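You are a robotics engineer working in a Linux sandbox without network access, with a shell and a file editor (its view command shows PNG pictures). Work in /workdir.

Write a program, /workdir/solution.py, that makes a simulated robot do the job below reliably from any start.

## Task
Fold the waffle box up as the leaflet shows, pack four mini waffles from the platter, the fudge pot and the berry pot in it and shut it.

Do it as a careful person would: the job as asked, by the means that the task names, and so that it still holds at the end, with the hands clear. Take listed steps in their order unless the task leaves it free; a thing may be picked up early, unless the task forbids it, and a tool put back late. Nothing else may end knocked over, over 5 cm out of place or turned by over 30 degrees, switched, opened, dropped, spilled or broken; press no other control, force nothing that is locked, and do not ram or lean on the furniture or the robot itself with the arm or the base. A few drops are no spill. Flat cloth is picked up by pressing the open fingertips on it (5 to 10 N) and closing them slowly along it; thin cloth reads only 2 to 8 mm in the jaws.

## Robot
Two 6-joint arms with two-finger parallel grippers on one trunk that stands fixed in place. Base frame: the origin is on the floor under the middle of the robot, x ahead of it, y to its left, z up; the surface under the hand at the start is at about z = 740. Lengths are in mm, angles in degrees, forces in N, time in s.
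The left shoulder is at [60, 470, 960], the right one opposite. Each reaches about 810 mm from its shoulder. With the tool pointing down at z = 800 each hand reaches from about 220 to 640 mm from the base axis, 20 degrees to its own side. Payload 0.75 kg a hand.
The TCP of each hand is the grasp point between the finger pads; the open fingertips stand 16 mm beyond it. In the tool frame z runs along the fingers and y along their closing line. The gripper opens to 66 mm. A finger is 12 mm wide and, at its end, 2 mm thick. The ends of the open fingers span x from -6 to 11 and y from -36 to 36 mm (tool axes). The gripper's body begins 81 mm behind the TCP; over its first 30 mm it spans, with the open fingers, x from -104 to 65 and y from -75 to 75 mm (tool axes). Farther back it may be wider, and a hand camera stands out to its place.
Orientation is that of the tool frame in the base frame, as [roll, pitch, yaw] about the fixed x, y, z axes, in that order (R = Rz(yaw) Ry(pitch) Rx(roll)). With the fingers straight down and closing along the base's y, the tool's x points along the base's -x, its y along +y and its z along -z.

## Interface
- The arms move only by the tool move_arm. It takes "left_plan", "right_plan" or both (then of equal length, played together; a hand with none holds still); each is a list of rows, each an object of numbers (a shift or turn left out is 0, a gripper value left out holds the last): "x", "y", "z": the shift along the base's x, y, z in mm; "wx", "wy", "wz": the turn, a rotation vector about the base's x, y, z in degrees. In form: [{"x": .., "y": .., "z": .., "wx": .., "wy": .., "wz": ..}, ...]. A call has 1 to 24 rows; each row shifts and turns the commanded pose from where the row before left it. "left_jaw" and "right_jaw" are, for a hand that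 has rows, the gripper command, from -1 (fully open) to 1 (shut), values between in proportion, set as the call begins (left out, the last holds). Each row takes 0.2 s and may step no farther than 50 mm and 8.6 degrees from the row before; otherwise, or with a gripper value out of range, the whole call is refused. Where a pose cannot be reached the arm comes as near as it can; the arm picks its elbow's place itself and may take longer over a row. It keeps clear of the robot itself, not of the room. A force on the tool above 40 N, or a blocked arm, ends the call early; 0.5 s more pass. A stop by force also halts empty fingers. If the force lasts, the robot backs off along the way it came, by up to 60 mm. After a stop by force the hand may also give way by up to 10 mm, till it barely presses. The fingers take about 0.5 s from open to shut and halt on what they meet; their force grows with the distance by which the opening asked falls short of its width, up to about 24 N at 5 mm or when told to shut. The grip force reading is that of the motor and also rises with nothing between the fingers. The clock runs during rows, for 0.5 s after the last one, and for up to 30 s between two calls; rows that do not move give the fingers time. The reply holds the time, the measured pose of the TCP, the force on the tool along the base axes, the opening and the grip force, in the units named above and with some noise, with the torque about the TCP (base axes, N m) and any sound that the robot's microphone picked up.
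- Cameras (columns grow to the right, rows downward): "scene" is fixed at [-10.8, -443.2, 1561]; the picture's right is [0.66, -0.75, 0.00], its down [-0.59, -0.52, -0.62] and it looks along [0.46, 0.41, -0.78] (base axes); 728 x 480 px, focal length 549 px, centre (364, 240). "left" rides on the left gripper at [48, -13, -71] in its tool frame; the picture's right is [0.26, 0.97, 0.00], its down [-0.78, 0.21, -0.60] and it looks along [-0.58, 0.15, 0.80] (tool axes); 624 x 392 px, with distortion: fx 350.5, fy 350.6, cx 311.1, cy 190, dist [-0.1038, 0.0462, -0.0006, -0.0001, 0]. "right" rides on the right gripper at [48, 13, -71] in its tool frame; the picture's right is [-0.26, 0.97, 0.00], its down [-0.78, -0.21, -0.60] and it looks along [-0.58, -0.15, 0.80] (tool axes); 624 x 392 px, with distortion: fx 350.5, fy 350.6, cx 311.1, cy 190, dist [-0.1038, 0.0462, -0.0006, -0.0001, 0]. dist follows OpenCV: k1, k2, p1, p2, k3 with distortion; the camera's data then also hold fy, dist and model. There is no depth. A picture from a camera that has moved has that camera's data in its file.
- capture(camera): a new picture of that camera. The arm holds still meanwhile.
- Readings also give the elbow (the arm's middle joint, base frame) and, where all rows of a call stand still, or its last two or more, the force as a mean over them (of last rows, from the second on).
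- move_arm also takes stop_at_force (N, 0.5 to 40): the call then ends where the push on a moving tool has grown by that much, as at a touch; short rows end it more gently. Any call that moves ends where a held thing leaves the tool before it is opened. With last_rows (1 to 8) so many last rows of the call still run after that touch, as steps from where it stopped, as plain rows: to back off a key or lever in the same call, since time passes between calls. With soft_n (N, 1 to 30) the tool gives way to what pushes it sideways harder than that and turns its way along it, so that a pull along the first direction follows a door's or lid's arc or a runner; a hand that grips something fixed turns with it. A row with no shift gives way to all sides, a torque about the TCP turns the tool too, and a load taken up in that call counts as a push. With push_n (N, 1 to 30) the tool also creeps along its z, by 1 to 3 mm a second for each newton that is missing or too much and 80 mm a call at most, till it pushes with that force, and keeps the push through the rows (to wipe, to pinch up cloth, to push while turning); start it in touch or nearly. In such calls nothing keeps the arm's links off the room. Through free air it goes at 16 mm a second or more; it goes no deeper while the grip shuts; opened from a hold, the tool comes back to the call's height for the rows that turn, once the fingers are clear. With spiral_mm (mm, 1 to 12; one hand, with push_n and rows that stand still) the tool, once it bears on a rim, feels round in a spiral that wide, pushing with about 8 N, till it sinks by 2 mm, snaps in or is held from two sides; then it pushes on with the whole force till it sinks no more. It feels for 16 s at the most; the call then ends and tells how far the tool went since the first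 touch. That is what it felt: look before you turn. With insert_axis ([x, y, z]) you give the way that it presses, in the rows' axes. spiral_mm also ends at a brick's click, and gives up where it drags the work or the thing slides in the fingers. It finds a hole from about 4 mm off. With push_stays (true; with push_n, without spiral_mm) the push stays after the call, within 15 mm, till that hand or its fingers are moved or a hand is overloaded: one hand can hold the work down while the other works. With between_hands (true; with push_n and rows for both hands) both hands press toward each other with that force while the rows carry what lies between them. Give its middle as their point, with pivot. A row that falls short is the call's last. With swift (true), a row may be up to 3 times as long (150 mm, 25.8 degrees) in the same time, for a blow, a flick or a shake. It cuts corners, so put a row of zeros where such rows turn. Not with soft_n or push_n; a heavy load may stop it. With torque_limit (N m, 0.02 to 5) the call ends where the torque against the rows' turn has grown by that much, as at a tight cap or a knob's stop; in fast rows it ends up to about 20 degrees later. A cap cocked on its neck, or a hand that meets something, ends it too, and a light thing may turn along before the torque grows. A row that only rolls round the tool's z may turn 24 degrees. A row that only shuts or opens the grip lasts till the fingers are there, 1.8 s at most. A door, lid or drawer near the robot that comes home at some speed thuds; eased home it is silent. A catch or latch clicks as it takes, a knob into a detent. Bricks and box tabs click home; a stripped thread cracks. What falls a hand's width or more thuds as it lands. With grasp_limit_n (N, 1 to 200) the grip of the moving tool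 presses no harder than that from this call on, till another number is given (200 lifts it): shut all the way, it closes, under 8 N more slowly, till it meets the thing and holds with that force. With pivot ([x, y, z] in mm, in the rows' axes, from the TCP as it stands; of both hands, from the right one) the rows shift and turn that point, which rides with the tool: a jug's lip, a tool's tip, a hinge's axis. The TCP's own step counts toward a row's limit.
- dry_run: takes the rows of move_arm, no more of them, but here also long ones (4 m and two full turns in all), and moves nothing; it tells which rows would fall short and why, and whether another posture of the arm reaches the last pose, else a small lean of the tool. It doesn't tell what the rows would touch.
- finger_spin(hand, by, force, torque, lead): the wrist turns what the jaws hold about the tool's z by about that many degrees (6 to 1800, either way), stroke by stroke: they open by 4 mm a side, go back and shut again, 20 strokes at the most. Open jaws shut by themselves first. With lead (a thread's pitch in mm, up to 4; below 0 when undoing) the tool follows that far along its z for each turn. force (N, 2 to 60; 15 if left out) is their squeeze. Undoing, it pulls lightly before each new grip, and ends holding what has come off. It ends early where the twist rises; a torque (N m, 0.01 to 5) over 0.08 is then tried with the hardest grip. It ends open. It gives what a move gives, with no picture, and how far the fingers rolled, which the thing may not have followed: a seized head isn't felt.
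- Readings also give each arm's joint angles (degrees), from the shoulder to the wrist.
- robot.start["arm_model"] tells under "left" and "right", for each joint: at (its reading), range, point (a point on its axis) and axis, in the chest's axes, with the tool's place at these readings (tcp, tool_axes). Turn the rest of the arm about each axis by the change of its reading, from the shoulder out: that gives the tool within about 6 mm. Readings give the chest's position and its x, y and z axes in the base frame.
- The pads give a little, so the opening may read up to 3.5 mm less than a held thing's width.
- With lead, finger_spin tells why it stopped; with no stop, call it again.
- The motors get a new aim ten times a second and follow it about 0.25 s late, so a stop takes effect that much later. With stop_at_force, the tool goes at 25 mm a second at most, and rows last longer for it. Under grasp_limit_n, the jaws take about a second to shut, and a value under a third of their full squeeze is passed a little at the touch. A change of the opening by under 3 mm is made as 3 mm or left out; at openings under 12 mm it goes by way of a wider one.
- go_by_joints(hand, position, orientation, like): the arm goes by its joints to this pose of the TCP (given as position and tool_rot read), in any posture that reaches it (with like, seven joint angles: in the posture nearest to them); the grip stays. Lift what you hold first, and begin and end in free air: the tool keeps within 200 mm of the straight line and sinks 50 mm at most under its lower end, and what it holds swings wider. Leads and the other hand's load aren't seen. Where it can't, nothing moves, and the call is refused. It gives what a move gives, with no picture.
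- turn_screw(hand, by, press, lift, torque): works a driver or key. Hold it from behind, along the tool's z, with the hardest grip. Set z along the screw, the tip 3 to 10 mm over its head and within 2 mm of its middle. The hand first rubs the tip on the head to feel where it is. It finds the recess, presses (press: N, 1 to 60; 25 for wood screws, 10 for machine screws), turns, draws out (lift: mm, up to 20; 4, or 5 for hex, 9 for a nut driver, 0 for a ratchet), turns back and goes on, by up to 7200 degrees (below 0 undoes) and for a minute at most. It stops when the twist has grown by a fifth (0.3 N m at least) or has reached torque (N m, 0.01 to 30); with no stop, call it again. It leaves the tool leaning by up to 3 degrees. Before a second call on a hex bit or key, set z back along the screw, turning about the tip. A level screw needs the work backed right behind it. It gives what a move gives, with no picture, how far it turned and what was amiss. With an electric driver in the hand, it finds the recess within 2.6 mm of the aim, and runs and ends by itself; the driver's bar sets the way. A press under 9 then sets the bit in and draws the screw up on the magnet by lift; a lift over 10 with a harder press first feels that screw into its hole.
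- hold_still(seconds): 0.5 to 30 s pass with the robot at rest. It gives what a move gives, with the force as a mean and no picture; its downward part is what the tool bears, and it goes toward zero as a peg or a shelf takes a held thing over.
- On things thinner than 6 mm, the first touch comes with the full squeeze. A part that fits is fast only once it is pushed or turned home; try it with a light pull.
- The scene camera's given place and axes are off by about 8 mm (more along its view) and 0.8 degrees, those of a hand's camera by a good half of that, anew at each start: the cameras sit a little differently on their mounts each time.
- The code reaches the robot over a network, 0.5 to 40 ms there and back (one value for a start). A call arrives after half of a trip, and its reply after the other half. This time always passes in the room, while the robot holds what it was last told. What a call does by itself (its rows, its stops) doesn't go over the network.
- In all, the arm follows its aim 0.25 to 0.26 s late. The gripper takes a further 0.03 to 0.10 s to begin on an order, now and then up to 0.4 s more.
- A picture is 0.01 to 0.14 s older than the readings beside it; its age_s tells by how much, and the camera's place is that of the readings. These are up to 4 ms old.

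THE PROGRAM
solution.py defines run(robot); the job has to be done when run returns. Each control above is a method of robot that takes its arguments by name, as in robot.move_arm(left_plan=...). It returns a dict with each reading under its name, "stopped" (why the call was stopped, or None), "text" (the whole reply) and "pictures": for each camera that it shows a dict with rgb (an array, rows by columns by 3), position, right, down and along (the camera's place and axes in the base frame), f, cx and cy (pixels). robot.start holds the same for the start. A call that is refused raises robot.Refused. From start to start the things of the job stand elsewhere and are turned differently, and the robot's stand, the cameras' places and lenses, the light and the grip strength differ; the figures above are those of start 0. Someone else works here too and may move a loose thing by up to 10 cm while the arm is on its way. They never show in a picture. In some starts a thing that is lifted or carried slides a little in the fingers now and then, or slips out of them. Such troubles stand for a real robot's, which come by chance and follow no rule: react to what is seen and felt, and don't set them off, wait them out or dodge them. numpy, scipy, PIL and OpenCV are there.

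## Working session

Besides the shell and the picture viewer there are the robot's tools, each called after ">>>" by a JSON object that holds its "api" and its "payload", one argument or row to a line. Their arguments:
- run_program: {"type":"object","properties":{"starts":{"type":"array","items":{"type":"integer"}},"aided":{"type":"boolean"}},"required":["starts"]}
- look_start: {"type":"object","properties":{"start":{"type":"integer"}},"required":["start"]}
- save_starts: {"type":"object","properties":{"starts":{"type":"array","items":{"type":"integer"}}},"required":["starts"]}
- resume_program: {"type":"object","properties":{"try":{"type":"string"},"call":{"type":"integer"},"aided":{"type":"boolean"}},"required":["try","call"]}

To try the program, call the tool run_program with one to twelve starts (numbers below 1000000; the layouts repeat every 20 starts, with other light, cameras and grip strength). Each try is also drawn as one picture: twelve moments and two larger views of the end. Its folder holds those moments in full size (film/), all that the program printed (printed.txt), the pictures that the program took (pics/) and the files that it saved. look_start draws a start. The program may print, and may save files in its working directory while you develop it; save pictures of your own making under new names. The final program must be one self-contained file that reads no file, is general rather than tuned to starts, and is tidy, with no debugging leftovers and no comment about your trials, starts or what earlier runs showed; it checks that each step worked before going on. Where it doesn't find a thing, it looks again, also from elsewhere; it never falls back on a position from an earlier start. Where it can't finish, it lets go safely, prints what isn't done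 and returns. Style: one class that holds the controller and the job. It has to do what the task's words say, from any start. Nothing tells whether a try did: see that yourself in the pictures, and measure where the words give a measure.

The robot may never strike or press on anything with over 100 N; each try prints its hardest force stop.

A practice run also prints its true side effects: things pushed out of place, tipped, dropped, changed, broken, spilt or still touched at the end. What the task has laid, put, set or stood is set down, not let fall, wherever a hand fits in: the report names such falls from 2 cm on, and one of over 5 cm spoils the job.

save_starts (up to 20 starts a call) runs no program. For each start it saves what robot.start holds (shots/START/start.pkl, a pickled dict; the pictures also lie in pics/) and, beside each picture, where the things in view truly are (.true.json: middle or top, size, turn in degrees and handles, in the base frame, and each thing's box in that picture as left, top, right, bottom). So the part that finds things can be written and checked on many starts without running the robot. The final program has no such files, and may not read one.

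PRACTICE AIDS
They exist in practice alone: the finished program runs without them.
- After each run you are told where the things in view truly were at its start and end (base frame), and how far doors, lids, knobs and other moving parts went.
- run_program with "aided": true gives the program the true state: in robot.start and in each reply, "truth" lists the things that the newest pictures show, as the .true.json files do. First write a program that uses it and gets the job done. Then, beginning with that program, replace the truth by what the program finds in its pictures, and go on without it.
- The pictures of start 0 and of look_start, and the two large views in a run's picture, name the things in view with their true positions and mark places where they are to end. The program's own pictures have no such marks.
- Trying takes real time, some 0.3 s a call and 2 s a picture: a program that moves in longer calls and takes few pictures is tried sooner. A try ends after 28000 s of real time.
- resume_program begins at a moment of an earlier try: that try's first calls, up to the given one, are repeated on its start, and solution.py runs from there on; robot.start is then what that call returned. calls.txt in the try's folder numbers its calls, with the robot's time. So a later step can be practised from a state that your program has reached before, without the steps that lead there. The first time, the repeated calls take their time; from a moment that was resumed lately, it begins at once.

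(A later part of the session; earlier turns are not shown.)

```bash
cd /workdir && cat src/a_base.py src/b_box.py
```

```text
"""Fold the waffle box, pack four waffles and two pots in it, and shut it.

Lengths are in mm, angles in degrees, forces in N. Places are given in the box's frame unless
said otherwise: its origin lies on the table under the middle of the box's floor, y runs toward
the lid and x away from the robot. A pose is (place, axes, tip): the point `tip` of the tool is
at `place` and the tool's axes are the columns of `axes`.
"""
import re
from contextlib import suppress
from functools import partial
from types import SimpleNamespace

import cv2
import numpy as np
from scipy.spatial.transform import Rotation

LEFT, RIGHT, SCENE = "left", "right", "scene"
HANDS = (LEFT, RIGHT)
TABLE = 740.0        # height of the table top
TABLE_EDGE = 290.0   # from this x on there is table under the work
TRIES = 4            # for each step of the job
X, Y, Z = np.eye(3)


# ------------------------------------------------------------------------------ geometry

def vec(*values):
    return np.array(values, float)


def unit(v):
    return v / np.linalg.norm(v, axis=-1, keepdims=True)


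def cos(angle):
    return np.cos(np.radians(angle))


def sin(angle):
    return np.sin(np.radians(angle))


def atan(rise, run):
    return np.degrees(np.arctan2(rise, run))


def wrap(angle, period=360):
    return (angle + period / 2) % period - period / 2


def turn(rotation_vector):
    return cv2.Rodrigues(np.radians(rotation_vector))[0]


def turn_between(start, end):
    return Rotation.from_matrix(end @ start.T).as_rotvec(degrees=True)


def steps(start, end, count):
    """Evenly spaced values after `start`, up to `end`."""
    return np.linspace(start, end, count + 1)[1:]


def tool_axes(along, closing):
    return np.column_stack([np.cross(closing, along), closing, along])


def leaning(azimuth, tilt, roll=0):
    """Axes of a tool that points down and, by `tilt`, toward `azimuth`."""
    return turn(azimuth * Z) @ turn(-tilt * Y) @ tool_axes(-Z, Y) @ turn(roll * Z)


def twist(axis, point):
    """Motion per degree about a line, as (turn, shift of the origin)."""
    return np.radians(np.r_[axis, np.cross(point, axis)])


# ----------------------------------------------------------------------------- arm model

JOINT_LOW = vec(-175, -104, 2, -175, -105, -175)
JOINT_HIGH = vec(175, 70, 178, 175, 126, 175)
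UPPER_ARM, FOREARM, HAND_LENGTH = vec(60, 0, 300), 300.0, 199.7
SAG = vec(0, 0.132, 0.156, 1.1, 0.66, 2.0)        # lag per N m of the arm's own weight
GIVE = vec(0.6, 0.22, 0.2, 1.1, 0.5, 2.5)         # lag per N m of a push at the fingers
PLAY = vec(0.16, 0.19, 0.21, 0.17, 0.2, 0.15)     # dead band of the friction
PLAY_PER_LOAD = vec(0, 0.072, 0.031, 0, 0.1, 0)
FINGER = [((-3.5, 10), (-1.5, 3), 17.5), ((-28, 26), (0, 33), -40)]  # x, y spans at two z
LEVER = np.radians([600, 600, 450, 100, 200, 20])  # fingertip travel per degree


def footing(hand, error):
    """The shoulder's place and the axes that the arm stands on, given its shift and tilt."""
    root = vec(60, 470 if hand == LEFT else -470, 960) + error[:3]
    return root, turn(vec(*error[3:5], 0))


def linkage(hand, joints, error=np.zeros(5)):
    """Joint axes, a point on each, and the tool's place and axes, in the base frame."""
    mirror = -1 if hand == LEFT else 1
    root, stand = footing(hand, error)
    base = stand @ turn(mirror * joints[0] * Z)
    fore = base @ turn((joints[1] + joints[2]) * Y)
    rolled = fore @ turn(mirror * joints[3] * Z)
    tool = rolled @ turn(joints[4] * Y) @ turn(mirror * joints[5] * Z)
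    elbow = root + base @ turn(joints[1] * Y) @ UPPER_ARM
    wrist = elbow + FOREARM * fore[:, 2]
    return SimpleNamespace(
        axes=np.array([mirror * base[:, 2], base[:, 1], base[:, 1], mirror * fore[:, 2],
                       rolled[:, 1], mirror * tool[:, 2]]),
        points=np.array([root, root, elbow, wrist, wrist, wrist]),
        tcp=wrist + HAND_LENGTH * tool[:, 2], tool=tool)


def joints_for(hand, tcp, tool, near=None, error=np.zeros(5)):
    """Joint angles for a pose of the TCP, in the posture nearest to `near`."""
    mirror = -1 if hand == LEFT else 1
    root, stand = footing(hand, error)
    wrist, tool = stand.T @ (tcp - HAND_LENGTH * tool[:, 2] - root), stand.T @ tool
    span, upper = np.linalg.norm(wrist), np.linalg.norm(UPPER_ARM)
    if span > upper + FOREARM - 0.5:
        raise RuntimeError(f"a pose is beyond the {hand} arm's reach")
    azimuth, slope = atan(wrist[1], wrist[0]), atan(np.hypot(*wrist[:2]), wrist[2])
    back, on = (np.degrees(np.arccos((a * a + span * span - b * b) / (2 * a * span)))
                for a, b in ((upper, FOREARM), (FOREARM, upper)))
    lift = slope - back - atan(UPPER_ARM[0], UPPER_ARM[2])
    rest = (turn(azimuth * Z) @ turn((slope + on) * Y)).T @ tool
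    postures = [vec(mirror * azimuth, lift, slope + on - lift,
                    mirror * atan(k * rest[1, 2], k * rest[0, 2]),
                    k * np.degrees(np.arccos(np.clip(rest[2, 2], -1, 1))),
                    mirror * atan(k * rest[2, 1], -k * rest[2, 0])) for k in (1, -1)]
    if near is None:
        return postures[0]
    return min((near + wrap(p - near) for p in postures), key=lambda p: np.abs(p - near).sum())


def joint_margin(joints):
    return min((joints - JOINT_LOW).min(), (JOINT_HIGH - joints).min())


def weight_torques(hand, joints):
    arm = linkage(hand, joints)
    upper, fore = np.diff(arm.points[1:4], axis=0)
    held = 0.82 * arm.tool @ vec(-12, 0, 80)
    moments = [0 * Z, 2.1 * upper + 1.28 * fore + held, 1.28 * fore + held, held, held, held]
    return (arm.axes * np.cross(moments, -9.81e-3 * Z)).sum(1)


def push_torques(hand, joints, force, tip):
    arm = linkage(hand, joints)
    return (arm.axes * np.cross(arm.tcp + arm.tool @ tip - arm.points, force)).sum(1) / 1000


# ------------------------------------------------------------------------- the box's card

HALF_CARD = 1.5
SIDE_HINGE, EAR_HINGE, END_HINGE, WING_HINGE = 91.7, 93.2, 96.7, 87.3
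WALL, WALL_TOP, INNER_WALL, LID = 51.0, 6.8, 48.2, 183.2
SIDES = {-1: "near", 1: "far"}
ENDS = {-1: "front", 1: "back"}


def card_panels():
    """Each panel's parent, hinge point, hinge axis and convex outlines on the flat blank."""
    def strip(y0, half0, y1, half1, middle=0):
        return [(middle - half0, y0), (middle + half0, y0),
                (middle + half1, y1), (middle - half1, y1)]

    side = [(91.7, -93.2), (142.5, -93.2), (142.5, 93.2), (91.7, 93.2)]
    ear = [(95.4, 93.2), (140.6, 93.2), (140.6, 132.5), (130.3, 152.4), (95.4, 152.4)]
    wing = [(87.3, 154), (97.7, 157.8), (107.7, 165), (116.3, 175.4), (130, 201.7),
            (130, 307.2), (87.3, 323.7)]
    tabs = [strip(-202.6, 18, -205.6, 16, middle) for middle in (-50, 50)]
    panels = {
        "floor": (None, -END_HINGE * Y, X, [strip(-96.7, 91.7, 96.7, 91.7)]),
        "front wall": ("floor", -END_HINGE * Y, -X, [strip(-96.7, 93, -147.6, 93)]),
        "wall top": ("front wall", -147.6 * Y, -X, [strip(-147.6, 89, -154.4, 89)]),
        "inner wall": ("wall top", -154.4 * Y, -X, [strip(-154.4, 88.8, -202.6, 86)] + tabs),
        "back wall": ("floor", END_HINGE * Y, X, [strip(96.7, 91.5, 147.8, 91.5)]),
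        "lid": ("back wall", 147.8 * Y, X, [strip(147.8, 87.3, 331, 87.3)]),
        "flap": ("lid", 331 * Y, X, [strip(331, 82.3, 374, 70.4)])}
    for sx, which in SIDES.items():
        panels[f"{which} side"] = ("floor", sx * SIDE_HINGE * X, -sx * Y, [side * vec(sx, 1)])
        panels[f"{which} wing"] = ("lid", sx * WING_HINGE * X, -sx * Y, [wing * vec(sx, 1)])
        for sy, end in ENDS.items():
            panels[f"{which} {end} ear"] = (f"{which} side", sy * EAR_HINGE * Y, sy * X,
                                            [ear * vec(sx, sy)])
    return panels


def card_model():
    """The panels as convex plates (bounding planes) with points along their rims."""
    panels = card_panels()
    names = list(panels)
    carried = np.eye(len(names), dtype=bool)
    planes, plate_panel, rim = [], [], []
    for index, (parent, _, _, outlines) in enumerate(panels.values()):
        if parent:
            carried[index] |= carried[names.index(parent)]
        for outline in outlines:
            corners = np.c_[outline, np.zeros(len(outline))]
            faces = [(*Z, HALF_CARD), (*-Z, HALF_CARD)]
            for a, b in zip(corners, np.roll(corners, -1, 0)):
                out = unit(np.cross(b - a, Z))
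                out *= np.sign(out @ (a - corners.mean(0)))
                faces.append((*out, out @ a))
                count = int(np.linalg.norm(b - a) / 5.5)
                rim += [(index, *(a + (b - a) * (k + 0.5) / count), *out) for k in range(count)]
            planes.append(faces + faces[:9 - len(faces)][:1] * (9 - len(faces)))
            plate_panel.append(index)
    rim = np.array(rim)
    return SimpleNamespace(panels=panels, names=names, carried=carried, planes=np.array(planes),
                           plate_panel=plate_panel, rim_panel=rim[:, 0].astype(int),
                           rim=rim[:, 1:4], rim_out=rim[:, 4:])


CARD = card_model()

# The state that the pictures are fitted with: the box's x, y and yaw, its folds, and the errors
# of the scene camera (shift, turn) and of each arm (its footing's shift and tilt, its six
# joints, its camera's shift and turn).
BOX = slice(0, 3)
FOLDS = slice(3, 3 + len(CARD.names))
FOLD = {name: FOLDS.start + index for index, name in enumerate(CARD.names)}
ERRORS = {SCENE: slice(FOLDS.stop, FOLDS.stop + 6), LEFT: slice(FOLDS.stop + 6, FOLDS.stop + 23),
          RIGHT: slice(FOLDS.stop + 23, FOLDS.stop + 40)}
STATE_SIZE = FOLDS.stop + 40


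def posed_card(state):
    """The card in the base frame, with the motion that each entry of the state gives it."""
    origin = vec(state[0], state[1], TABLE + HALF_CARD)
    frames = {None: (turn(state[2] * Z), origin)}
    twists = [np.r_[0 * X, X], np.r_[0 * Y, Y], twist(Z, origin)]
    for name, (parent, point, axis, _) in CARD.panels.items():
        axes, shift = frames[parent]
        folded = axes @ turn(state[FOLD[name]] * axis)
        frames[name] = (folded, shift + (axes - folded) @ point)
        twists.append(twist(axes @ axis, shift + axes @ point))
    axes, shift = (np.array([frames[name][k] for name in CARD.names]) for k in (0, 1))
    normals = np.einsum("pij,pkj->pki", axes[CARD.plate_panel], CARD.planes[..., :3])
    own = axes[CARD.rim_panel]
    return SimpleNamespace(
        twists=np.array(twists), normals=normals,
        offsets=CARD.planes[..., 3] + np.einsum("pki,pi->pk", normals, shift[CARD.plate_panel]),
        rim=np.einsum("nij,nj->ni", own, CARD.rim) + shift[CARD.rim_panel],
        out=np.einsum("nij,nj->ni", own, CARD.rim_out), up=own[:, :, 2])


def hits_card(card, eye, points):
    """Which of the rays from `eye` through `points` meet the card."""
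    room = (card.offsets - card.normals @ eye).T[:, :, None].astype(np.float32)
    speed = (card.normals.transpose(1, 0, 2) @ (points - eye).T + 1e-9).astype(np.float32)
    time = room / speed
    return (np.where(speed < 0, time, 0).max(0) < np.where(speed > 0, time, 1e9).min(0)).any(0)


# ------------------------------------------------------------------------------- pictures

def project(camera, points):
    """Pixels of base-frame points; those out of view land outside the picture."""
    local = (points - camera.eye) @ camera.axes
    flat = local[..., :2] / np.maximum(local[..., 2:], 1e-3)
    radius = (flat ** 2).sum(-1, keepdims=True).clip(0, 2)
    k1, k2, p1, p2, k3 = camera.distortion
    gain = 1 + radius * (k1 + radius * (k2 + radius * k3)) + 2 * flat @ [[p2], [p1]]
    return (camera.centre + camera.focal * (flat * gain + radius * [p2, p1])).clip(-1e4, 1e4)


def sample(image, pixels):
    """The image's values at a grid of pixels; NaN outside it."""
    return cv2.remap(image, pixels.astype(np.float32), None, cv2.INTER_LINEAR,
                     borderValue=(np.nan,) * 4)


def table_grid(x_range, y_range, step, height=0):
    xs, ys = np.meshgrid(np.arange(*x_range, step), np.arange(*y_range, step), indexing="ij")
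    return np.stack([xs, ys, np.full(xs.shape, TABLE + height)], -1).astype(float)


def tones(rgb):
    """Redness, blueness and brightness of each pixel, as logarithms."""
    red, green, blue = np.log(cv2.GaussianBlur(rgb.astype(np.float32), (0, 0), 0.7) + 3).T
    return np.ascontiguousarray(np.stack([red - green, blue - green, (red + green) / 2]).T)


def hide_fingers(picture, gap):
    """Blank out the fingers in a hand camera's picture: they mirror the colours around them."""
    arm = linkage(picture.name, picture.joints)
    for side in (-1, 1):
        corners = [(x, side * (gap / 2 + y), z) for xs, ys, z in FINGER for x in xs for y in ys]
        pixels = project(picture, arm.tcp + corners @ arm.tool.T).astype(np.int32)
        cv2.fillConvexPoly(picture.tone, cv2.convexHull(pixels), (np.nan,) * 3)


def palette(camera, tone):
    """The green table's tone and how much warmer the card is, or None if too little shows."""
    seen = sample(tone, project(camera, table_grid((300, 700), (-520, 520), 4))).reshape(-1, 3)
    green = seen[(seen[:, 0] < -0.06) & (seen[:, 0] < seen[:, 1]) & (seen[:, 2] > 4.2)]
    if len(green) < 300:
        return None
    table = np.median(green, 0)
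    warmth = (seen - table) @ (X - Y)
    card = warmth[(warmth > 0.3) & (warmth < 0.75)]
    return table, np.median(card) if len(card) > 300 else 0.44


def card_and_table(tone):
    """Warmth (0 on the table, 1 on the card), and which tones are card and which table."""
    red, blue, bright = np.moveaxis(tone, -1, 0)
    warmth = red - blue
    return (warmth, (warmth > 0.62) & (warmth < 2.2) & (bright > -1.1),
            (warmth < 0.28) & (red < 0.24) & (bright > -0.75))


def outline_offsets(card, camera, reach):
    """Seek the card's outline against the table within `reach` of where the model has it."""
    view = camera.eye - card.rim
    face = np.where(((view * card.up).sum(1) > 0) != ((view * card.out).sum(1) > 0), 1, -1)
    up = card.up * face[:, None]
    points = card.rim + HALF_CARD * up
    across = unit(np.cross(view, np.cross(card.up, card.out)))
    across *= np.sign((across * (card.out + up)).sum(1))[:, None]
    pixel = np.linalg.norm(view, axis=1) / camera.focal[0]
    pixels = project(camera, points)
    index = np.flatnonzero((np.abs(pixels - camera.centre) < camera.centre + 10).all(1))
    for distance in (0.5, 4):
        beside = points[index] + distance * pixel[index, None] * across[index]
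        index = index[~hits_card(card, camera.eye, beside)]
    if len(index) < 2:
        return None
    points, across, pixel, pixels = points[index], across[index], pixel[index], pixels[index]
    direction = project(camera, points + across * pixel[:, None]) - pixels
    limit = np.clip(reach / pixel, 2, 60)
    margin, half = 3, int(limit.max()) + 4
    offsets = np.arange(-half, half + 1.0)
    lines = sample(camera.tone, pixels[:, None] + offsets[:, None] * direction[:, None])
    warmth, is_card, is_table = card_and_table(lines)
    at = np.arange(margin - 1, len(offsets) - margin)
    inside, outside = at - margin + 1, at + margin
    level = (warmth[:, inside] + warmth[:, outside]) / 2
    above, below = warmth[:, at] - level, warmth[:, at + 1] - level
    crossing = is_card[:, inside] & is_table[:, outside] & (above >= 0) & (below < 0)
    place = np.where(crossing, offsets[at] + above / np.where(crossing, above - below, 1), 1e3)
    offset = place[np.arange(len(index)), np.abs(place).argmin(1)]
    found = np.abs(offset) <= limit
    ray = points - camera.eye
    over_table = camera.eye[0] + ray[:, 0] * (TABLE - camera.eye[2]) / ray[:, 2] > TABLE_EDGE
    return SimpleNamespace(
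        points=points, panel=CARD.rim_panel[index], offset=offset * pixel, found=found,
        noise=np.hypot(0.4 * pixel, 0.4), lever=np.c_[np.cross(points, across), across],
        wrong=~found & (is_table[:, half - margin] | is_card[:, half + margin] & over_table))


def aimed(picture, state):
    """A picture's camera with its errors taken out, and the motion that each error gives it."""
    error = state[ERRORS[picture.name]]
    if picture.name == SCENE:
        carrier, twists, eye, axes = np.eye(3), [], picture.eye, picture.axes
    else:
        read = linkage(picture.name, picture.joints)
        arm = linkage(picture.name, picture.joints + error[5:11], error)
        carrier, twists = arm.tool, [np.r_[0 * axis, axis] for axis in (X, Y, Z)]
        twists += [twist(axis, arm.points[0]) for axis in (X, Y)]
        twists += map(twist, arm.axes, arm.points)
        eye = arm.tcp + carrier @ read.tool.T @ (picture.eye - read.tcp)
        axes = read.tool.T @ picture.axes
    eye = eye + carrier @ error[-6:-3]
    twists += [np.r_[0 * axis, axis] for axis in carrier.T]
    twists += [twist(axis, eye) for axis in carrier.T]
    return SimpleNamespace(**{**vars(picture), "eye": eye, "twists": np.array(twists),
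                              "axes": carrier @ turn(error[-3:]) @ axes})


def fit_outline(pictures, start, expected, spread, reaches, ignored=()):
    """Fit the state to the card's outline; entries with no spread stay as they are."""
    state, free = start.copy(), spread > 0
    trusted = ~CARD.carried[:, [CARD.names.index(name) for name in ignored]].any(1)
    for reach in reaches:
        card, rows, offsets, noise = posed_card(state), [np.zeros((0, STATE_SIZE))], [[]], [[]]
        for picture in pictures:
            camera = aimed(picture, state)
            edge = outline_offsets(card, camera, reach)
            if edge:
                used = edge.found & trusted[edge.panel]
                row = np.zeros((used.sum(), STATE_SIZE))
                row[:, :FOLDS.stop] = edge.lever[used] @ card.twists.T
                row[:, FOLDS] *= CARD.carried[edge.panel[used]]
                row[:, ERRORS[picture.name]] = -edge.lever[used] @ camera.twists.T
                rows.append(row)
                offsets.append(edge.offset[used])
                noise.append(np.hypot(edge.noise[used], reach / 5))
        rows, offsets, noise = np.vstack(rows)[:, free], np.hstack(offsets), np.hstack(noise)
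        stiffness, change = spread[free] ** -2, np.zeros(free.sum())
        for _ in range(4):
            weighted = rows.T * (0.3 / (noise ** 2 + (offsets - rows @ change) ** 2))
            change = np.linalg.solve(weighted @ rows + np.diag(stiffness),
                                     weighted @ offsets + stiffness * (expected - state)[free])
        state[free] += change
    return state


def agreement(pictures, state):
    """How many points of the model's outline the pictures confirm, and how many they deny."""
    card, confirmed, denied = posed_card(state), 0.0, 0.0
    for picture in pictures:
        edge = outline_offsets(card, aimed(picture, state), 3)
        if edge:
            close = np.exp(-(edge.offset / edge.noise) ** 2 / 12)[edge.found]
            confirmed += close.sum()
            denied += edge.wrong.sum() + 0.5 * (1 - close).sum()
    return confirmed, denied


def search_table(picture, state, yaws):
    """The state with the box shifted and turned to where the picture shows its shape."""
    camera, cell = aimed(picture, state), 5
    table = table_grid((-250, 1150), (-700, 850), cell)
    _, is_card, is_table = card_and_table(sample(camera.tone, project(camera, table)))
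    seen = is_card.astype(np.float32) - is_table
    best, best_score = state, -np.inf
    for yaw in yaws:
        trial = state.copy()
        trial[2] = yaw
        around = table_grid(state[0] + vec(-420, 420), state[1] + vec(-420, 420), cell)
        shape = hits_card(posed_card(trial), camera.eye, around.reshape(-1, 3))
        shape = shape.reshape(around.shape[:2]).astype(np.uint8)
        template = 2.0 * shape - cv2.dilate(shape, np.ones((9, 9)))
        scores = cv2.matchTemplate(seen, template.astype(np.float32), cv2.TM_CCORR)
        if scores.max() > best_score:
            corner = np.unravel_index(scores.argmax(), scores.shape)
            trial[:2] += (table[corner] - around[0, 0])[:2]
            best, best_score = trial, scores.max()
    return best
```

```bash
cd /workdir && cat src/c_goods.py src/d_poses.py
```

```text
# ------------------------------------------------------------------------------ the goods

ON_TABLE, IN_BOX, ON_PLATTER = 0.0, 3.0, 8.0      # the heights that a thing can stand at


def solid(corners, *levels):
    """The corners of a prism or a cone, from the height and the radius of each of its ends."""
    angles = (np.arange(corners) + 0.5) * 360 / corners
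    return np.array([(r * cos(a), r * sin(a), z) for z, r in levels for a in angles])


def looks_baked(red, blue, bright):
    return np.minimum(np.maximum(red - blue + bright - 1.6, -0.95 - blue), -0.45 - blue) / 0.2


def looks_like_sauce(red, blue, bright):
    return np.minimum(red - blue - 0.4 * bright - 0.68, blue + 0.3) / 0.1


def looks_white(red, blue, bright):
    return np.min([red - 0.3, blue + 0.1, 0.8 - red + blue, bright + 0.6], 0) / 0.1


def looks_coloured(red, blue, bright):
    return -looks_white(red, blue, bright)


# A thing's look is a list of parts, each drawn over those before it. `spot` tells which part
# gives it away, how far from its axis toward the camera, at what height and over what width.
WAFFLE_LOOK = SimpleNamespace(
    parts=[(solid(4, (0.5, 36), (19.5, 36)), looks_baked)],
    spot=(0, 0, 10, 14), yaws=(0, 30, 60))
POT_ON_WHITE = SimpleNamespace(
    parts=[(solid(16, (0, 17.7), (28.5, 21.3)), looks_like_sauce),
           (solid(16, (28.5, 23.2), (32, 23.2)), looks_white)],
    spot=(0, 17, 8, 4), yaws=(0,))
POT_ON_CARD = SimpleNamespace(
    parts=[(solid(16, (28.5, 27), (32, 27)), looks_coloured), POT_ON_WHITE.parts[1]],
    spot=(1, 0, 32, 12), yaws=(0,))

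# `hold` is the height of the fingertips on a thing; `outside` and `inside` are its looks.
WAFFLE = SimpleNamespace(name="waffle", width=52, hold=11, outside=WAFFLE_LOOK, inside=WAFFLE_LOOK)
POT = SimpleNamespace(name="pot", width=46, hold=17, outside=POT_ON_WHITE, inside=POT_ON_CARD)
SLOTS = [(WAFFLE, vec(x, y, 0)) for x in (55.5, -55.5) for y in (36, -30)]
SLOTS += [(POT, vec(0, y, 0)) for y in (36, -30)]


def apart(first, second):
    return np.hypot(*(first[:2] - second[:2]))


def likeness(look, camera):
    """For each part of a look, how much each pixel is like it: -1 to 1, and 0 if hidden."""
    tone = np.moveaxis(camera.tone, -1, 0)
    images = [np.nan_to_num(test(*tone).clip(-1, 1)) for _, test in look.parts]
    images[-1] = cv2.morphologyEx(images[-1], cv2.MORPH_CLOSE, np.ones((5, 5)))
    return images


def overlap(look, frame, height, camera, images):
    """For each part of a thing that stands here: how many pixels confirm it and deny it."""
    drawn = np.zeros(images[0].shape, np.uint8)
    for index, (corners, _) in enumerate(look.parts, 1):
        points = vec(*frame[:2], TABLE + height) + corners @ turn(frame[2] * Z).T
        outline = cv2.convexHull(np.int32(16 * project(camera, points)))
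        cv2.fillConvexPoly(drawn, outline, index, cv2.LINE_8, 4)
    values = [image[drawn == index] for index, image in enumerate(images, 1)]
    return np.array([(v.clip(0, 1).sum(), -v.clip(-1, 0).sum()) for v in values]).T


def fit_thing(look, place, height, camera, images):
    """The thing near `place` that explains a picture best; None if it shows none there."""
    def score(frame):
        confirmed, denied = overlap(look, frame, height, camera, images)
        return confirmed[look.spot[0]] - denied.sum()

    frame = max((vec(*place[:2], yaw) for yaw in look.yaws), key=score)
    best, moves = score(frame), [X, -X, Y, -Y] + [2 * Z, -2 * Z] * (len(look.yaws) > 1)
    for step in (4, 4, 4, 4, 2, 2, 2, 1, 1, 1, 0.5, 0.5):
        for move in moves:
            if (trial := score(frame + step * move)) > best:
                best, frame = trial, frame + step * move
    pixel = np.linalg.norm(vec(*frame[:2], TABLE + height) - camera.eye) / camera.focal[0]
    confirmed, denied = overlap(look, frame, height, camera, images) * pixel ** 2
    if confirmed.sum() < 1000 or (confirmed < 40 + 1.8 * denied).any():
        return None
    return SimpleNamespace(frame=frame, height=height, score=best)


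def find_things(camera, inside, wanted):
    """The goods that a picture shows, in the box or outside it, at the places `wanted` allows."""
    things, height = [], IN_BOX if inside else ON_PLATTER
    for kind in (WAFFLE, POT):
        look = kind.inside if inside else kind.outside
        part, ahead, above, width = look.spot
        images = likeness(look, camera)
        grid = table_grid((TABLE_EDGE - 20, 700), (-620, 320), 3, height + above)
        spots = grid + ahead * unit((camera.eye - grid) * (X + Y))
        heat = np.nan_to_num(sample(images[part], project(camera, spots)))
        heat = np.where(wanted(grid), cv2.GaussianBlur(heat, (0, 0), width / 3), -1)
        while heat.max() > 0.1:
            peak = grid[np.unravel_index(heat.argmax(), heat.shape)]
            heat[np.linalg.norm(grid - peak, axis=-1) < 35] = -1
            thing = fit_thing(look, peak, height, camera, images)
            if thing and all(apart(thing.frame, other.frame) > 35 for other in things):
                thing.kind = kind
                things.append(thing)
    return things


def stands_on_platter(thing, camera):
    """Whether more white than table shows at the side of a thing's foot that faces the camera."""
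    around = solid(36, (thing.height, thing.kind.width / 2 + 6))
    middle = vec(*thing.frame[:2], TABLE)
    facing = around[around[:, :2] @ (camera.eye - middle)[:2] > 0]
    tone = sample(camera.tone, project(camera, middle + facing[None]))[0]
    return (looks_white(*tone.T) > 0).sum() > card_and_table(tone)[2].sum()


# ---------------------------------------------------------------------------------- poses

OPEN, SHUT = 66, 0
FULL_GRIP = 200
TIP = vec(1.5, 0, 16)             # the point between the ends of the fingers
BASE = vec(0, 0, 0)               # the base frame, raised to the table top, as x, y, yaw

# Where the box is put for each part of the work, so that the arms reach it: x, y, yaw.
FOR_SIDES, FOR_FRONT, FOR_BACK = vec(385, 75, 0), vec(358, 50, -8), vec(385, 50, -15)
FOR_FLAP, FOR_PACKING = vec(355, 55, 5), vec(370, -30, 3)

FRONT_SCANS = {"front wall": (0, 92), "wall top": (0, 95)}

PARKED = {LEFT: (vec(330, 400, 230), leaning(-15, 0), TIP),
          RIGHT: (vec(330, -400, 230), leaning(15, 0), TIP)}

# Views that calibrate a hand: y of the point looked at, azimuth, tilt, roll and distance.
VIEWS = {
    LEFT: [(120, 5, 45, -105, 320), (240, 50, 45, -150, 240), (240, -85, 15, -15, 280),
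           (0, -10, 25, 90, 320), (0, -160, 30, -120, 280), (60, -70, 40, 150, 280),
           (240, 80, 10, 30, 280)],
    RIGHT: [(-120, 100, 20, -30, 320), (-120, 145, 35, 60, 320), (0, 40, 30, -90, 320),
            (-120, -20, 40, 165, 280), (-120, -65, 30, -165, 240), (60, 10, 40, -105, 320),
            (60, 100, 40, 105, 320)]}

# Views from which the right hand seeks the goods: x, y and z of its fingertips, azimuth and tilt.
SURVEYS = [(315, -330, 230, 12, 0), (290, -230, 210, 0, 0), (290, -440, 210, 10, 0),
           (260, -330, 230, 10, -18), (430, -440, 200, 55, 0), (400, -160, 220, 15, 5),
           (400, -400, 180, -10, 5), (330, -330, 220, 95, 0)]


def placed(pose, frame):
    """A pose given in a frame on the table, in the base frame."""
    place, axes, tip = pose
    heading = turn(frame[2] * Z)
    return vec(frame[0], frame[1], TABLE) + heading @ place, heading @ axes, tip


def backed(pose, distance):
    place, axes, tip = pose
    return place - distance * axes[:, 2], axes, tip


def view_pose(hand, target, axes, distance):
    """The pose from which the hand's camera has `target` in the middle of its picture."""
    mirror = -1 if hand == LEFT else 1
    return target, axes, vec(48, 13 * mirror, -71) + distance * vec(-0.58, -0.15 * mirror, 0.8)


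def pinch_pose(hinge, out, inside, height, tilt, gap):
    """The jaws astride a panel that lies toward `out`, the inner fingertip `inside` its hinge."""
    axes = turn(tilt * np.cross(out, Z)) @ tool_axes(-Z, np.abs(out))
    return hinge - inside * out + height * Z, axes, TIP - out.sum() * gap / 2 * Y


def wall_pose(hinge, out, angle, radius):
    """The jaws on both faces of a wall that stands at `angle`, `radius` from its hinge."""
    axis = np.cross(out, Z)
    return (hinge + HALF_CARD * Z + radius * turn(angle * axis) @ out,
            turn((angle - 90) * axis) @ tool_axes(-Z, np.abs(out)), TIP)


def ear_pose(sx, sy, angle, height):
    """The jaws, from above, on both faces of an ear that is folded by `angle`."""
    along = vec(-sx * sin(angle), sy * cos(angle), 0)
    facing = sx if sy > 0 else 1
    return (vec(sx * SIDE_HINGE, sy * EAR_HINGE, height) + 40 * along,
            tool_axes(-Z, np.cross(-Z, facing * along)), TIP)


def heading(angle):
    """A direction in the box's middle plane: 0 points toward the lid's end, 90 up."""
    return vec(0, cos(angle), sin(angle))


def profile_pose(place, slope, finger=0, lean=0):
    """The jaws in the box's middle plane, coming from `heading(slope)`.

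    `finger` moves the point that is put at `place` along the closing line, toward the finger
    that is nearer the lid when the hand points down."""
    closing = heading(slope - 90)
    return place, turn(-lean * closing) @ tool_axes(-heading(slope), closing), TIP + finger * Y


def tray_pose(height, tilt=0):
    """The jaws on the finished front wall, the tray tipped forward by `tilt`."""
    return profile_pose(vec(28, -98.2, 0) + turn(tilt * X) @ vec(0, 4.9, height), 90 + tilt)


def back_hinge(tilt=0):
    return -98.2 * Y + turn(tilt * X) @ vec(0, 194.9, HALF_CARD)


def flap_pose(rise, fold, tilt=0, slope=None):
    """The jaws on the flap, folded by `fold`, when back wall and lid rise at `rise`."""
    place = back_hinge(tilt) + (WALL + LID) * heading(rise) + 22 * heading(rise + fold)
    return profile_pose(place, rise + fold if slope is None else slope, lean=15)


def wing_pose(sx, rise, fold):
    """The jaws on a wing, folded by `fold`, coming from the flap's end of the lid."""
    along = heading(rise)
    out = sx * cos(fold) * X + sin(fold) * heading(rise + 90)
    place = back_hinge() + sx * WING_HINGE * X + 198 * along + 30 * out
    return place, tool_axes(-cos(25) * along - sin(25) * out, np.cross(out, along)), TIP


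def on_front_flap(wall, top, distance):
    """A point on the outer face of the inner wall, `distance` from the front wall's top."""
    return (vec(0, -END_HINGE, HALF_CARD) + WALL * heading(180 - wall)
            + distance * heading(180 - wall - top) + HALF_CARD * heading(270 - wall - top))


def on_back(rise, distance):
    """A point on the outside of the back wall and the lid, when both rise at `rise`."""
    return back_hinge() + distance * heading(rise) + HALF_CARD * heading(rise - 90)


def on_flap(ajar, fold):
    """A point on the outside of the flap, folded by `fold`, when the lid is `ajar`."""
    along = 180 - ajar + fold
    return (back_hinge() + WALL * Z + LID * heading(180 - ajar) + 20 * heading(along)
            + HALF_CARD * heading(along - 90))


def holding_pose(kind, height, short=0):
    """The jaws on a thing that stands at `height`, or `short` of it; in the thing's frame."""
    return vec(-short, 0, height + kind.hold), leaning(0, 15), vec(3.5, 0, 16)
```

```bash
cd /workdir && cat src/e_ctl.py
```

```text
class WaffleBoxJob:
    """Drives the arms, follows the box by eye, and does the job step by step.

    Whatever goes wrong in a step is raised as RuntimeError; `attempt` then frees the hands,
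    looks again and repeats the step from the state that the box is in.
    """

    def __init__(self, robot):
        self.robot, self.reply = robot, robot.start
        self.state = np.zeros(STATE_SIZE)
        self.folds = dict.fromkeys(CARD.names, 0.0)
        self.palettes, self.arms, self.sounds = {}, {}, []
        self.floor_held, self.tray_frame, self.laden = False, None, False

    # --------------------------------------------------------------------------- readings

    @property
    def box(self):
        return self.state[BOX].copy()

    def error(self, hand):
        return self.state[ERRORS[hand]]

    def gap(self, hand):
        return self.reply[f"{hand}_finger_gap"]

    def read_joints(self, hand):
        return np.delete(self.reply[f"{hand}_joint angles"], 2)

    def read_pose(self, hand):
        tool = Rotation.from_euler("xyz", self.reply[f"{hand}_tool_rot"], degrees=True)
        return vec(*self.reply[f"{hand}_position"]), tool.as_matrix()

    def true_joints(self, hand):
        """The joints' true angles; the tool's pose is read more finely than they are."""
        coarse = self.read_joints(hand)
        fine = joints_for(hand, *self.read_pose(hand), coarse)
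        return (fine if np.abs(fine - coarse).max() < 0.3 else coarse) + self.error(hand)[5:11]

    def aim(self, hand, tip=TIP):
        """The pose that the hand is aiming at, in the base frame."""
        arm = linkage(hand, self.arms[hand].aim, self.error(hand))
        return arm.tcp + arm.tool @ tip, arm.tool, tip

    def lag(self, hand):
        """From the fingertips to where they are meant to be, in the base frame."""
        arm = linkage(hand, self.true_joints(hand), self.error(hand))
        return self.aim(hand)[0] - arm.tcp - arm.tool @ TIP

    # ------------------------------------------------------------------------ arm control

    def order_for(self, hand):
        """The pose to command so that the soft, sticky joints come to rest at the aim."""
        arm = self.arms[hand]
        weight = weight_torques(hand, arm.aim)
        ordered = linkage(hand, arm.strained - self.error(hand)[5:11] - SAG * weight + arm.bias
                          + arm.sense * (PLAY + PLAY_PER_LOAD * np.abs(weight)))
        return ordered.tcp, ordered.tool

    def restate(self, hand):
        """Give the present order as a pose: rows only tell changes, and a stop resets them."""
        arm = self.arms[hand]
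        tcp, tool = arm.order
        try:
            self.reply = self.robot.go_by_joints(
                hand=hand, position=tcp.tolist(), like=np.insert(arm.aim, 2, 0).tolist(),
                orientation=Rotation.from_matrix(tool).as_euler("xyz", degrees=True).tolist())
        except self.robot.Refused:
            arm.order = self.read_pose(hand)

    def take_over(self, hand, joints):
        """Begin to control the arm afresh, at these joint angles."""
        self.arms[hand] = SimpleNamespace(aim=joints, strained=joints, sense=np.zeros(6),
                                          bias=np.zeros(6), push=np.zeros(3), tip=TIP)
        self.arms[hand].order = self.order_for(hand)
        self.restate(hand)

    def orders_along(self, hand, path, push):
        """The poses to command along a path of joint angles while the push changes to `push`."""
        arm = self.arms[hand]
        orders = [arm.order]
        for joints, force in zip(path, steps(arm.push, push, len(path))):
            strained = joints + GIVE * push_torques(hand, joints, force, arm.tip)
            change = strained - arm.strained
            arm.sense = np.where(np.abs(change) > 0.01, np.sign(change), arm.sense)
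            arm.bias = arm.bias * np.exp(-np.abs(change) / 3)
            arm.aim, arm.strained, arm.push = joints, strained, force
            (tcp, tool), (last_tcp, last_tool) = self.order_for(hand), arm.order
            shift, spin = tcp - last_tcp, turn_between(last_tool, tool)
            part = 1 / max(1, np.linalg.norm(shift) / 49, np.linalg.norm(spin) / 8.5)
            arm.order = last_tcp + part * shift, turn(part * spin) @ last_tool
            orders.append(arm.order)
        return orders

    def play(self, paths, gaps=None, pushes=None, grip=None):
        """Run equally long joint paths; `pushes` are forces that the hands are to end with."""
        for hand, path in paths.items():
            if min(map(joint_margin, path)) < 1:
                raise RuntimeError(f"a pose is beyond the {hand} arm's joints")
        options = {f"{hand}_jaw": float(np.clip(1 - gap / 33, -1, 1))
                   for hand, gap in (gaps or {}).items() if gap is not None}
        if grip:
            options["grasp_limit_n"] = grip
        orders = {hand: self.orders_along(hand, path, (pushes or {}).get(hand, self.arms[hand].push))
                  for hand, path in paths.items()}
        done, count = 0, max(map(len, paths.values()))
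        while done < count:
            for hand, poses in orders.items():
                part = poses[done:done + 25]
                options[f"{hand}_plan"] = [
                    dict(zip(("x", "y", "z", "wx", "wy", "wz"),
                             np.r_[b[0] - a[0], turn_between(a[1], b[1])].tolist()))
                    for a, b in zip(part, part[1:])]
            self.reply = self.robot.move_arm(**options)
            self.sounds += re.findall(r"\w+", self.reply.get("heard") or "")
            stop = self.reply["stopped"] or ""
            if "left the tool" in stop:
                row = re.search(r"row (\d+)", stop)
                done = min(count, done + (int(row.group(1)) if row else 24))
                for hand in orders:
                    self.arms[hand].order = orders[hand][done]
                for hand in HANDS:
                    self.restate(hand)
                for hand in orders:
                    self.arms[hand].order = orders[hand][-1]
            elif stop or "out of reach" in self.reply["text"]:
                for hand, joints in [(hand, self.true_joints(hand)) for hand in HANDS]:
                    self.take_over(hand, joints)
                raise RuntimeError(stop or "a move fell short")
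            else:
                done += 24

    def follow(self, ways, speed=25, spin=6, rows=1, **options):
        """Move the hands together, in straight lines, through poses in the base frame."""
        paths = {hand: [self.arms[hand].aim] for hand in ways}
        last = {hand: self.aim(hand) for hand in ways}
        for poses in zip(*ways.values()):
            legs, count = {}, rows
            for hand, (place, axes, tip) in zip(ways, poses):
                from_place, from_axes, from_tip = last[hand]
                start = from_place + from_axes @ (tip - from_tip)
                legs[hand] = start, place - start, from_axes, turn_between(from_axes, axes), tip
                travel = np.linalg.norm(place - axes @ tip - start + from_axes @ tip)
                count = max(count, travel / speed, np.linalg.norm(legs[hand][3]) / spin)
                last[hand], self.arms[hand].tip = (place, axes, tip), tip
            for hand, (start, shift, from_axes, turning, tip) in legs.items():
                for part in steps(0, 1, int(np.ceil(count))):
                    tool = turn(part * turning) @ from_axes
                    paths[hand].append(joints_for(hand, start + part * shift - tool @ tip, tool,
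                                                  paths[hand][-1], self.error(hand)))
        self.play({hand: path[1:] for hand, path in paths.items()}, **options)

    def move(self, hand, *poses, frame=None, gap=None, push=None, **options):
        """Move one hand through poses in the box's frame; with none, it stays where it is."""
        frame = self.box if frame is None else frame
        way = [placed(pose, frame) for pose in poses] or [self.aim(hand, self.arms[hand].tip)]
        pushes = {} if push is None else {hand: turn(frame[2] * Z) @ push}
        self.follow({hand: way}, gaps={hand: gap}, pushes=pushes, **options)

    def joints_at(self, hand, pose, frame=None):
        place, axes, tip = placed(pose, self.box if frame is None else frame)
        return joints_for(hand, place - axes @ tip, axes, None, self.error(hand))

    def swing(self, hand, pose, frame=None, gap=None):
        """Go to a pose through free air, by the joints."""
        start, end = self.arms[hand].aim, self.joints_at(hand, pose, frame)
        fine = [linkage(hand, joints) for joints in np.linspace(start, end, 13)]
        count = 12 * max(max(np.linalg.norm(b.tcp - a.tcp) / 35,
                             np.linalg.norm(turn_between(a.tool, b.tool)) / 7.5)
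                         for a, b in zip(fine, fine[1:]))
        self.arms[hand].tip = pose[2]
        self.play({hand: [*steps(start, end, int(count) + 1), end]}, {hand: gap}, {hand: 0 * Z})

    def settle(self, hand, tolerance=0.8, rounds=4):
        """Trim away what the friction leaves between the hand and its aim."""
        arm = self.arms[hand]
        for _ in range(rounds):
            if np.linalg.norm(self.lag(hand)) <= tolerance:
                break
            miss = arm.aim - self.true_joints(hand)
            matters, onward = np.abs(miss) * LEVER > 0.3, np.sign(miss) == arm.sense
            arm.bias = np.where(matters, np.where(onward, arm.bias + miss, arm.bias / 2), arm.bias)
            arm.sense = np.where(matters, np.sign(miss), arm.sense)
            self.play({hand: [arm.aim]})

    def shift(self, hand, distance, **options):
        """Move the hand by a distance in the base frame."""
        place, axes, tip = self.aim(hand)
        self.follow({hand: [(place + distance, axes, tip)]}, **options)

    def wait(self, seconds):
        self.reply = self.robot.hold_still(seconds=seconds)

    def park(self, hand):
        self.swing(hand, PARKED[hand], BASE, OPEN)

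    # ---------------------------------------------------------------------------- looking

    def picture(self, name):
        raw = self.robot.capture(camera=name)["pictures"][name]
        axes = Rotation.from_matrix(np.column_stack([raw["right"], raw["down"], raw["along"]]))
        picture = SimpleNamespace(
            name=name, eye=vec(*raw["position"]), axes=axes.as_matrix(), tone=tones(raw["rgb"]),
            focal=vec(raw["f"], raw.get("fy", raw["f"])), centre=vec(raw["cx"], raw["cy"]),
            distortion=raw.get("dist", np.zeros(5)))
        if name != SCENE:
            picture.joints = self.read_joints(name)
            hide_fingers(picture, self.gap(name))
        colours = palette(picture, picture.tone) or self.palettes.get(name)
        if colours is None:
            raise RuntimeError(f"the {name} camera does not see the table")
        table, warmth = self.palettes[name] = colours
        picture.tone = ((picture.tone - table) / vec(warmth, warmth, 1)).astype(np.float32)
        return picture

    def fit_box(self, pictures, start, scans):
        """Fit the box near `start`; `scans` names the folds in doubt and their ranges."""
        spread = np.zeros(STATE_SIZE)
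        spread[BOX], spread[FOLDS], spread[FOLD["floor"]] = (20, 20, 6), 1.5, 0
        state = fit_outline(pictures, start, start, spread, (20, 14, 9, 6, 4), scans)
        expected = start.copy()
        for name, (low, high) in scans.items():
            trials = np.tile(state, (int((high - low) / 3) + 1, 1))
            trials[:, FOLD[name]] = angles = np.linspace(low, high, len(trials))
            scores = [np.subtract(*agreement(pictures, trial)) for trial in trials]
            state = trials[np.argmax(scores - 0.05 * np.abs(angles - self.folds[name]))]
            expected[FOLD[name]], spread[FOLD[name]] = state[FOLD[name]], 6
        state = fit_outline(pictures, state, expected, spread, (5, 4, 3, 2))
        return state, *agreement(pictures, state)

    def look(self, *hands, scans=None):
        """Find the box anew with the scene camera and the cameras of these hands."""
        pictures, scans = [self.picture(name) for name in (SCENE, *hands)], scans or {}
        start = self.state.copy()
        start[FOLDS] = list(self.folds.values())
        fit = self.fit_box(pictures, start, scans)
        if fit[1] < 60 or fit[2] > 0.15 * fit[1]:
            start = search_table(pictures[0], start, start[2] + np.arange(-40, 41, 5))
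            fit = max(fit, self.fit_box(pictures, start, scans), key=lambda f: f[1] - f[2])
        state, confirmed, denied = fit
        if confirmed < 30 or denied > 0.4 * confirmed:
            raise RuntimeError("the box is not seen as it should be")
        self.state = state
        self.folds.update({name: state[FOLD[name]] for name in scans})
        return aimed(pictures[-1], state)

    def calibrate(self):
        """Find the flat blank, and from many views of it the errors of arms and cameras."""
        spread = np.zeros(STATE_SIZE)
        spread[BOX], spread[ERRORS[SCENE]] = (30, 30, 10), (8, 8, 12, 0.8, 0.8, 0.8)
        pictures = [self.picture(SCENE)]
        self.state[BOX] = 450, 50, 0
        start = search_table(pictures[0], self.state, np.arange(-90, 91, 5))
        self.state = fit_outline(pictures, start, start, spread, (15, 10, 6, 4))
        for hand in HANDS:
            spread[ERRORS[hand]] = [3] * 3 + [0.6] * 2 + [1, 0.6, 0.6, 3, 2, 3] + [4] * 3 + [0.5] * 3
            for y, azimuth, tilt, roll, distance in VIEWS[hand]:
                pose = view_pose(hand, y * Y, leaning(azimuth - self.box[2], tilt, roll), distance)
                if self.reaches(hand, pose):
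                    self.swing(hand, pose, gap=OPEN)
                    pictures.append(self.picture(hand))
            self.park(hand)
        expected = np.zeros(STATE_SIZE)
        expected[BOX] = self.box
        state = fit_outline(pictures, self.state, expected, spread, (40, 30, 22, 15, 10, 6, 4, 3, 2, 2))
        counts = [agreement([picture], state) for picture in pictures]
        if len(pictures) < 11 or any(denied > 10 + 0.6 * confirmed for confirmed, denied in counts):
            raise RuntimeError("the views of the blank do not agree")
        self.state = state

    def reaches(self, hand, *poses, frame=None, margin=3):
        try:
            return all(joint_margin(self.joints_at(hand, pose, frame)) > margin for pose in poses)
        except RuntimeError:
            return False

    def approach(self, hand, pose, gap, scans=None):
        """Hover at a pose and look; follow the box if it turns out to lie elsewhere."""
        for _ in range(3):
            before = self.box
            self.swing(hand, pose, gap=gap)
            camera = self.look(hand, scans=scans)
            if self.is_at(before, 20, 8):
                return camera
        raise RuntimeError("the box does not stay in its place")

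    def is_at(self, frame, distance, angle):
        off = self.box - frame
        return np.hypot(*off[:2]) <= distance and abs(off[2]) <= angle
```

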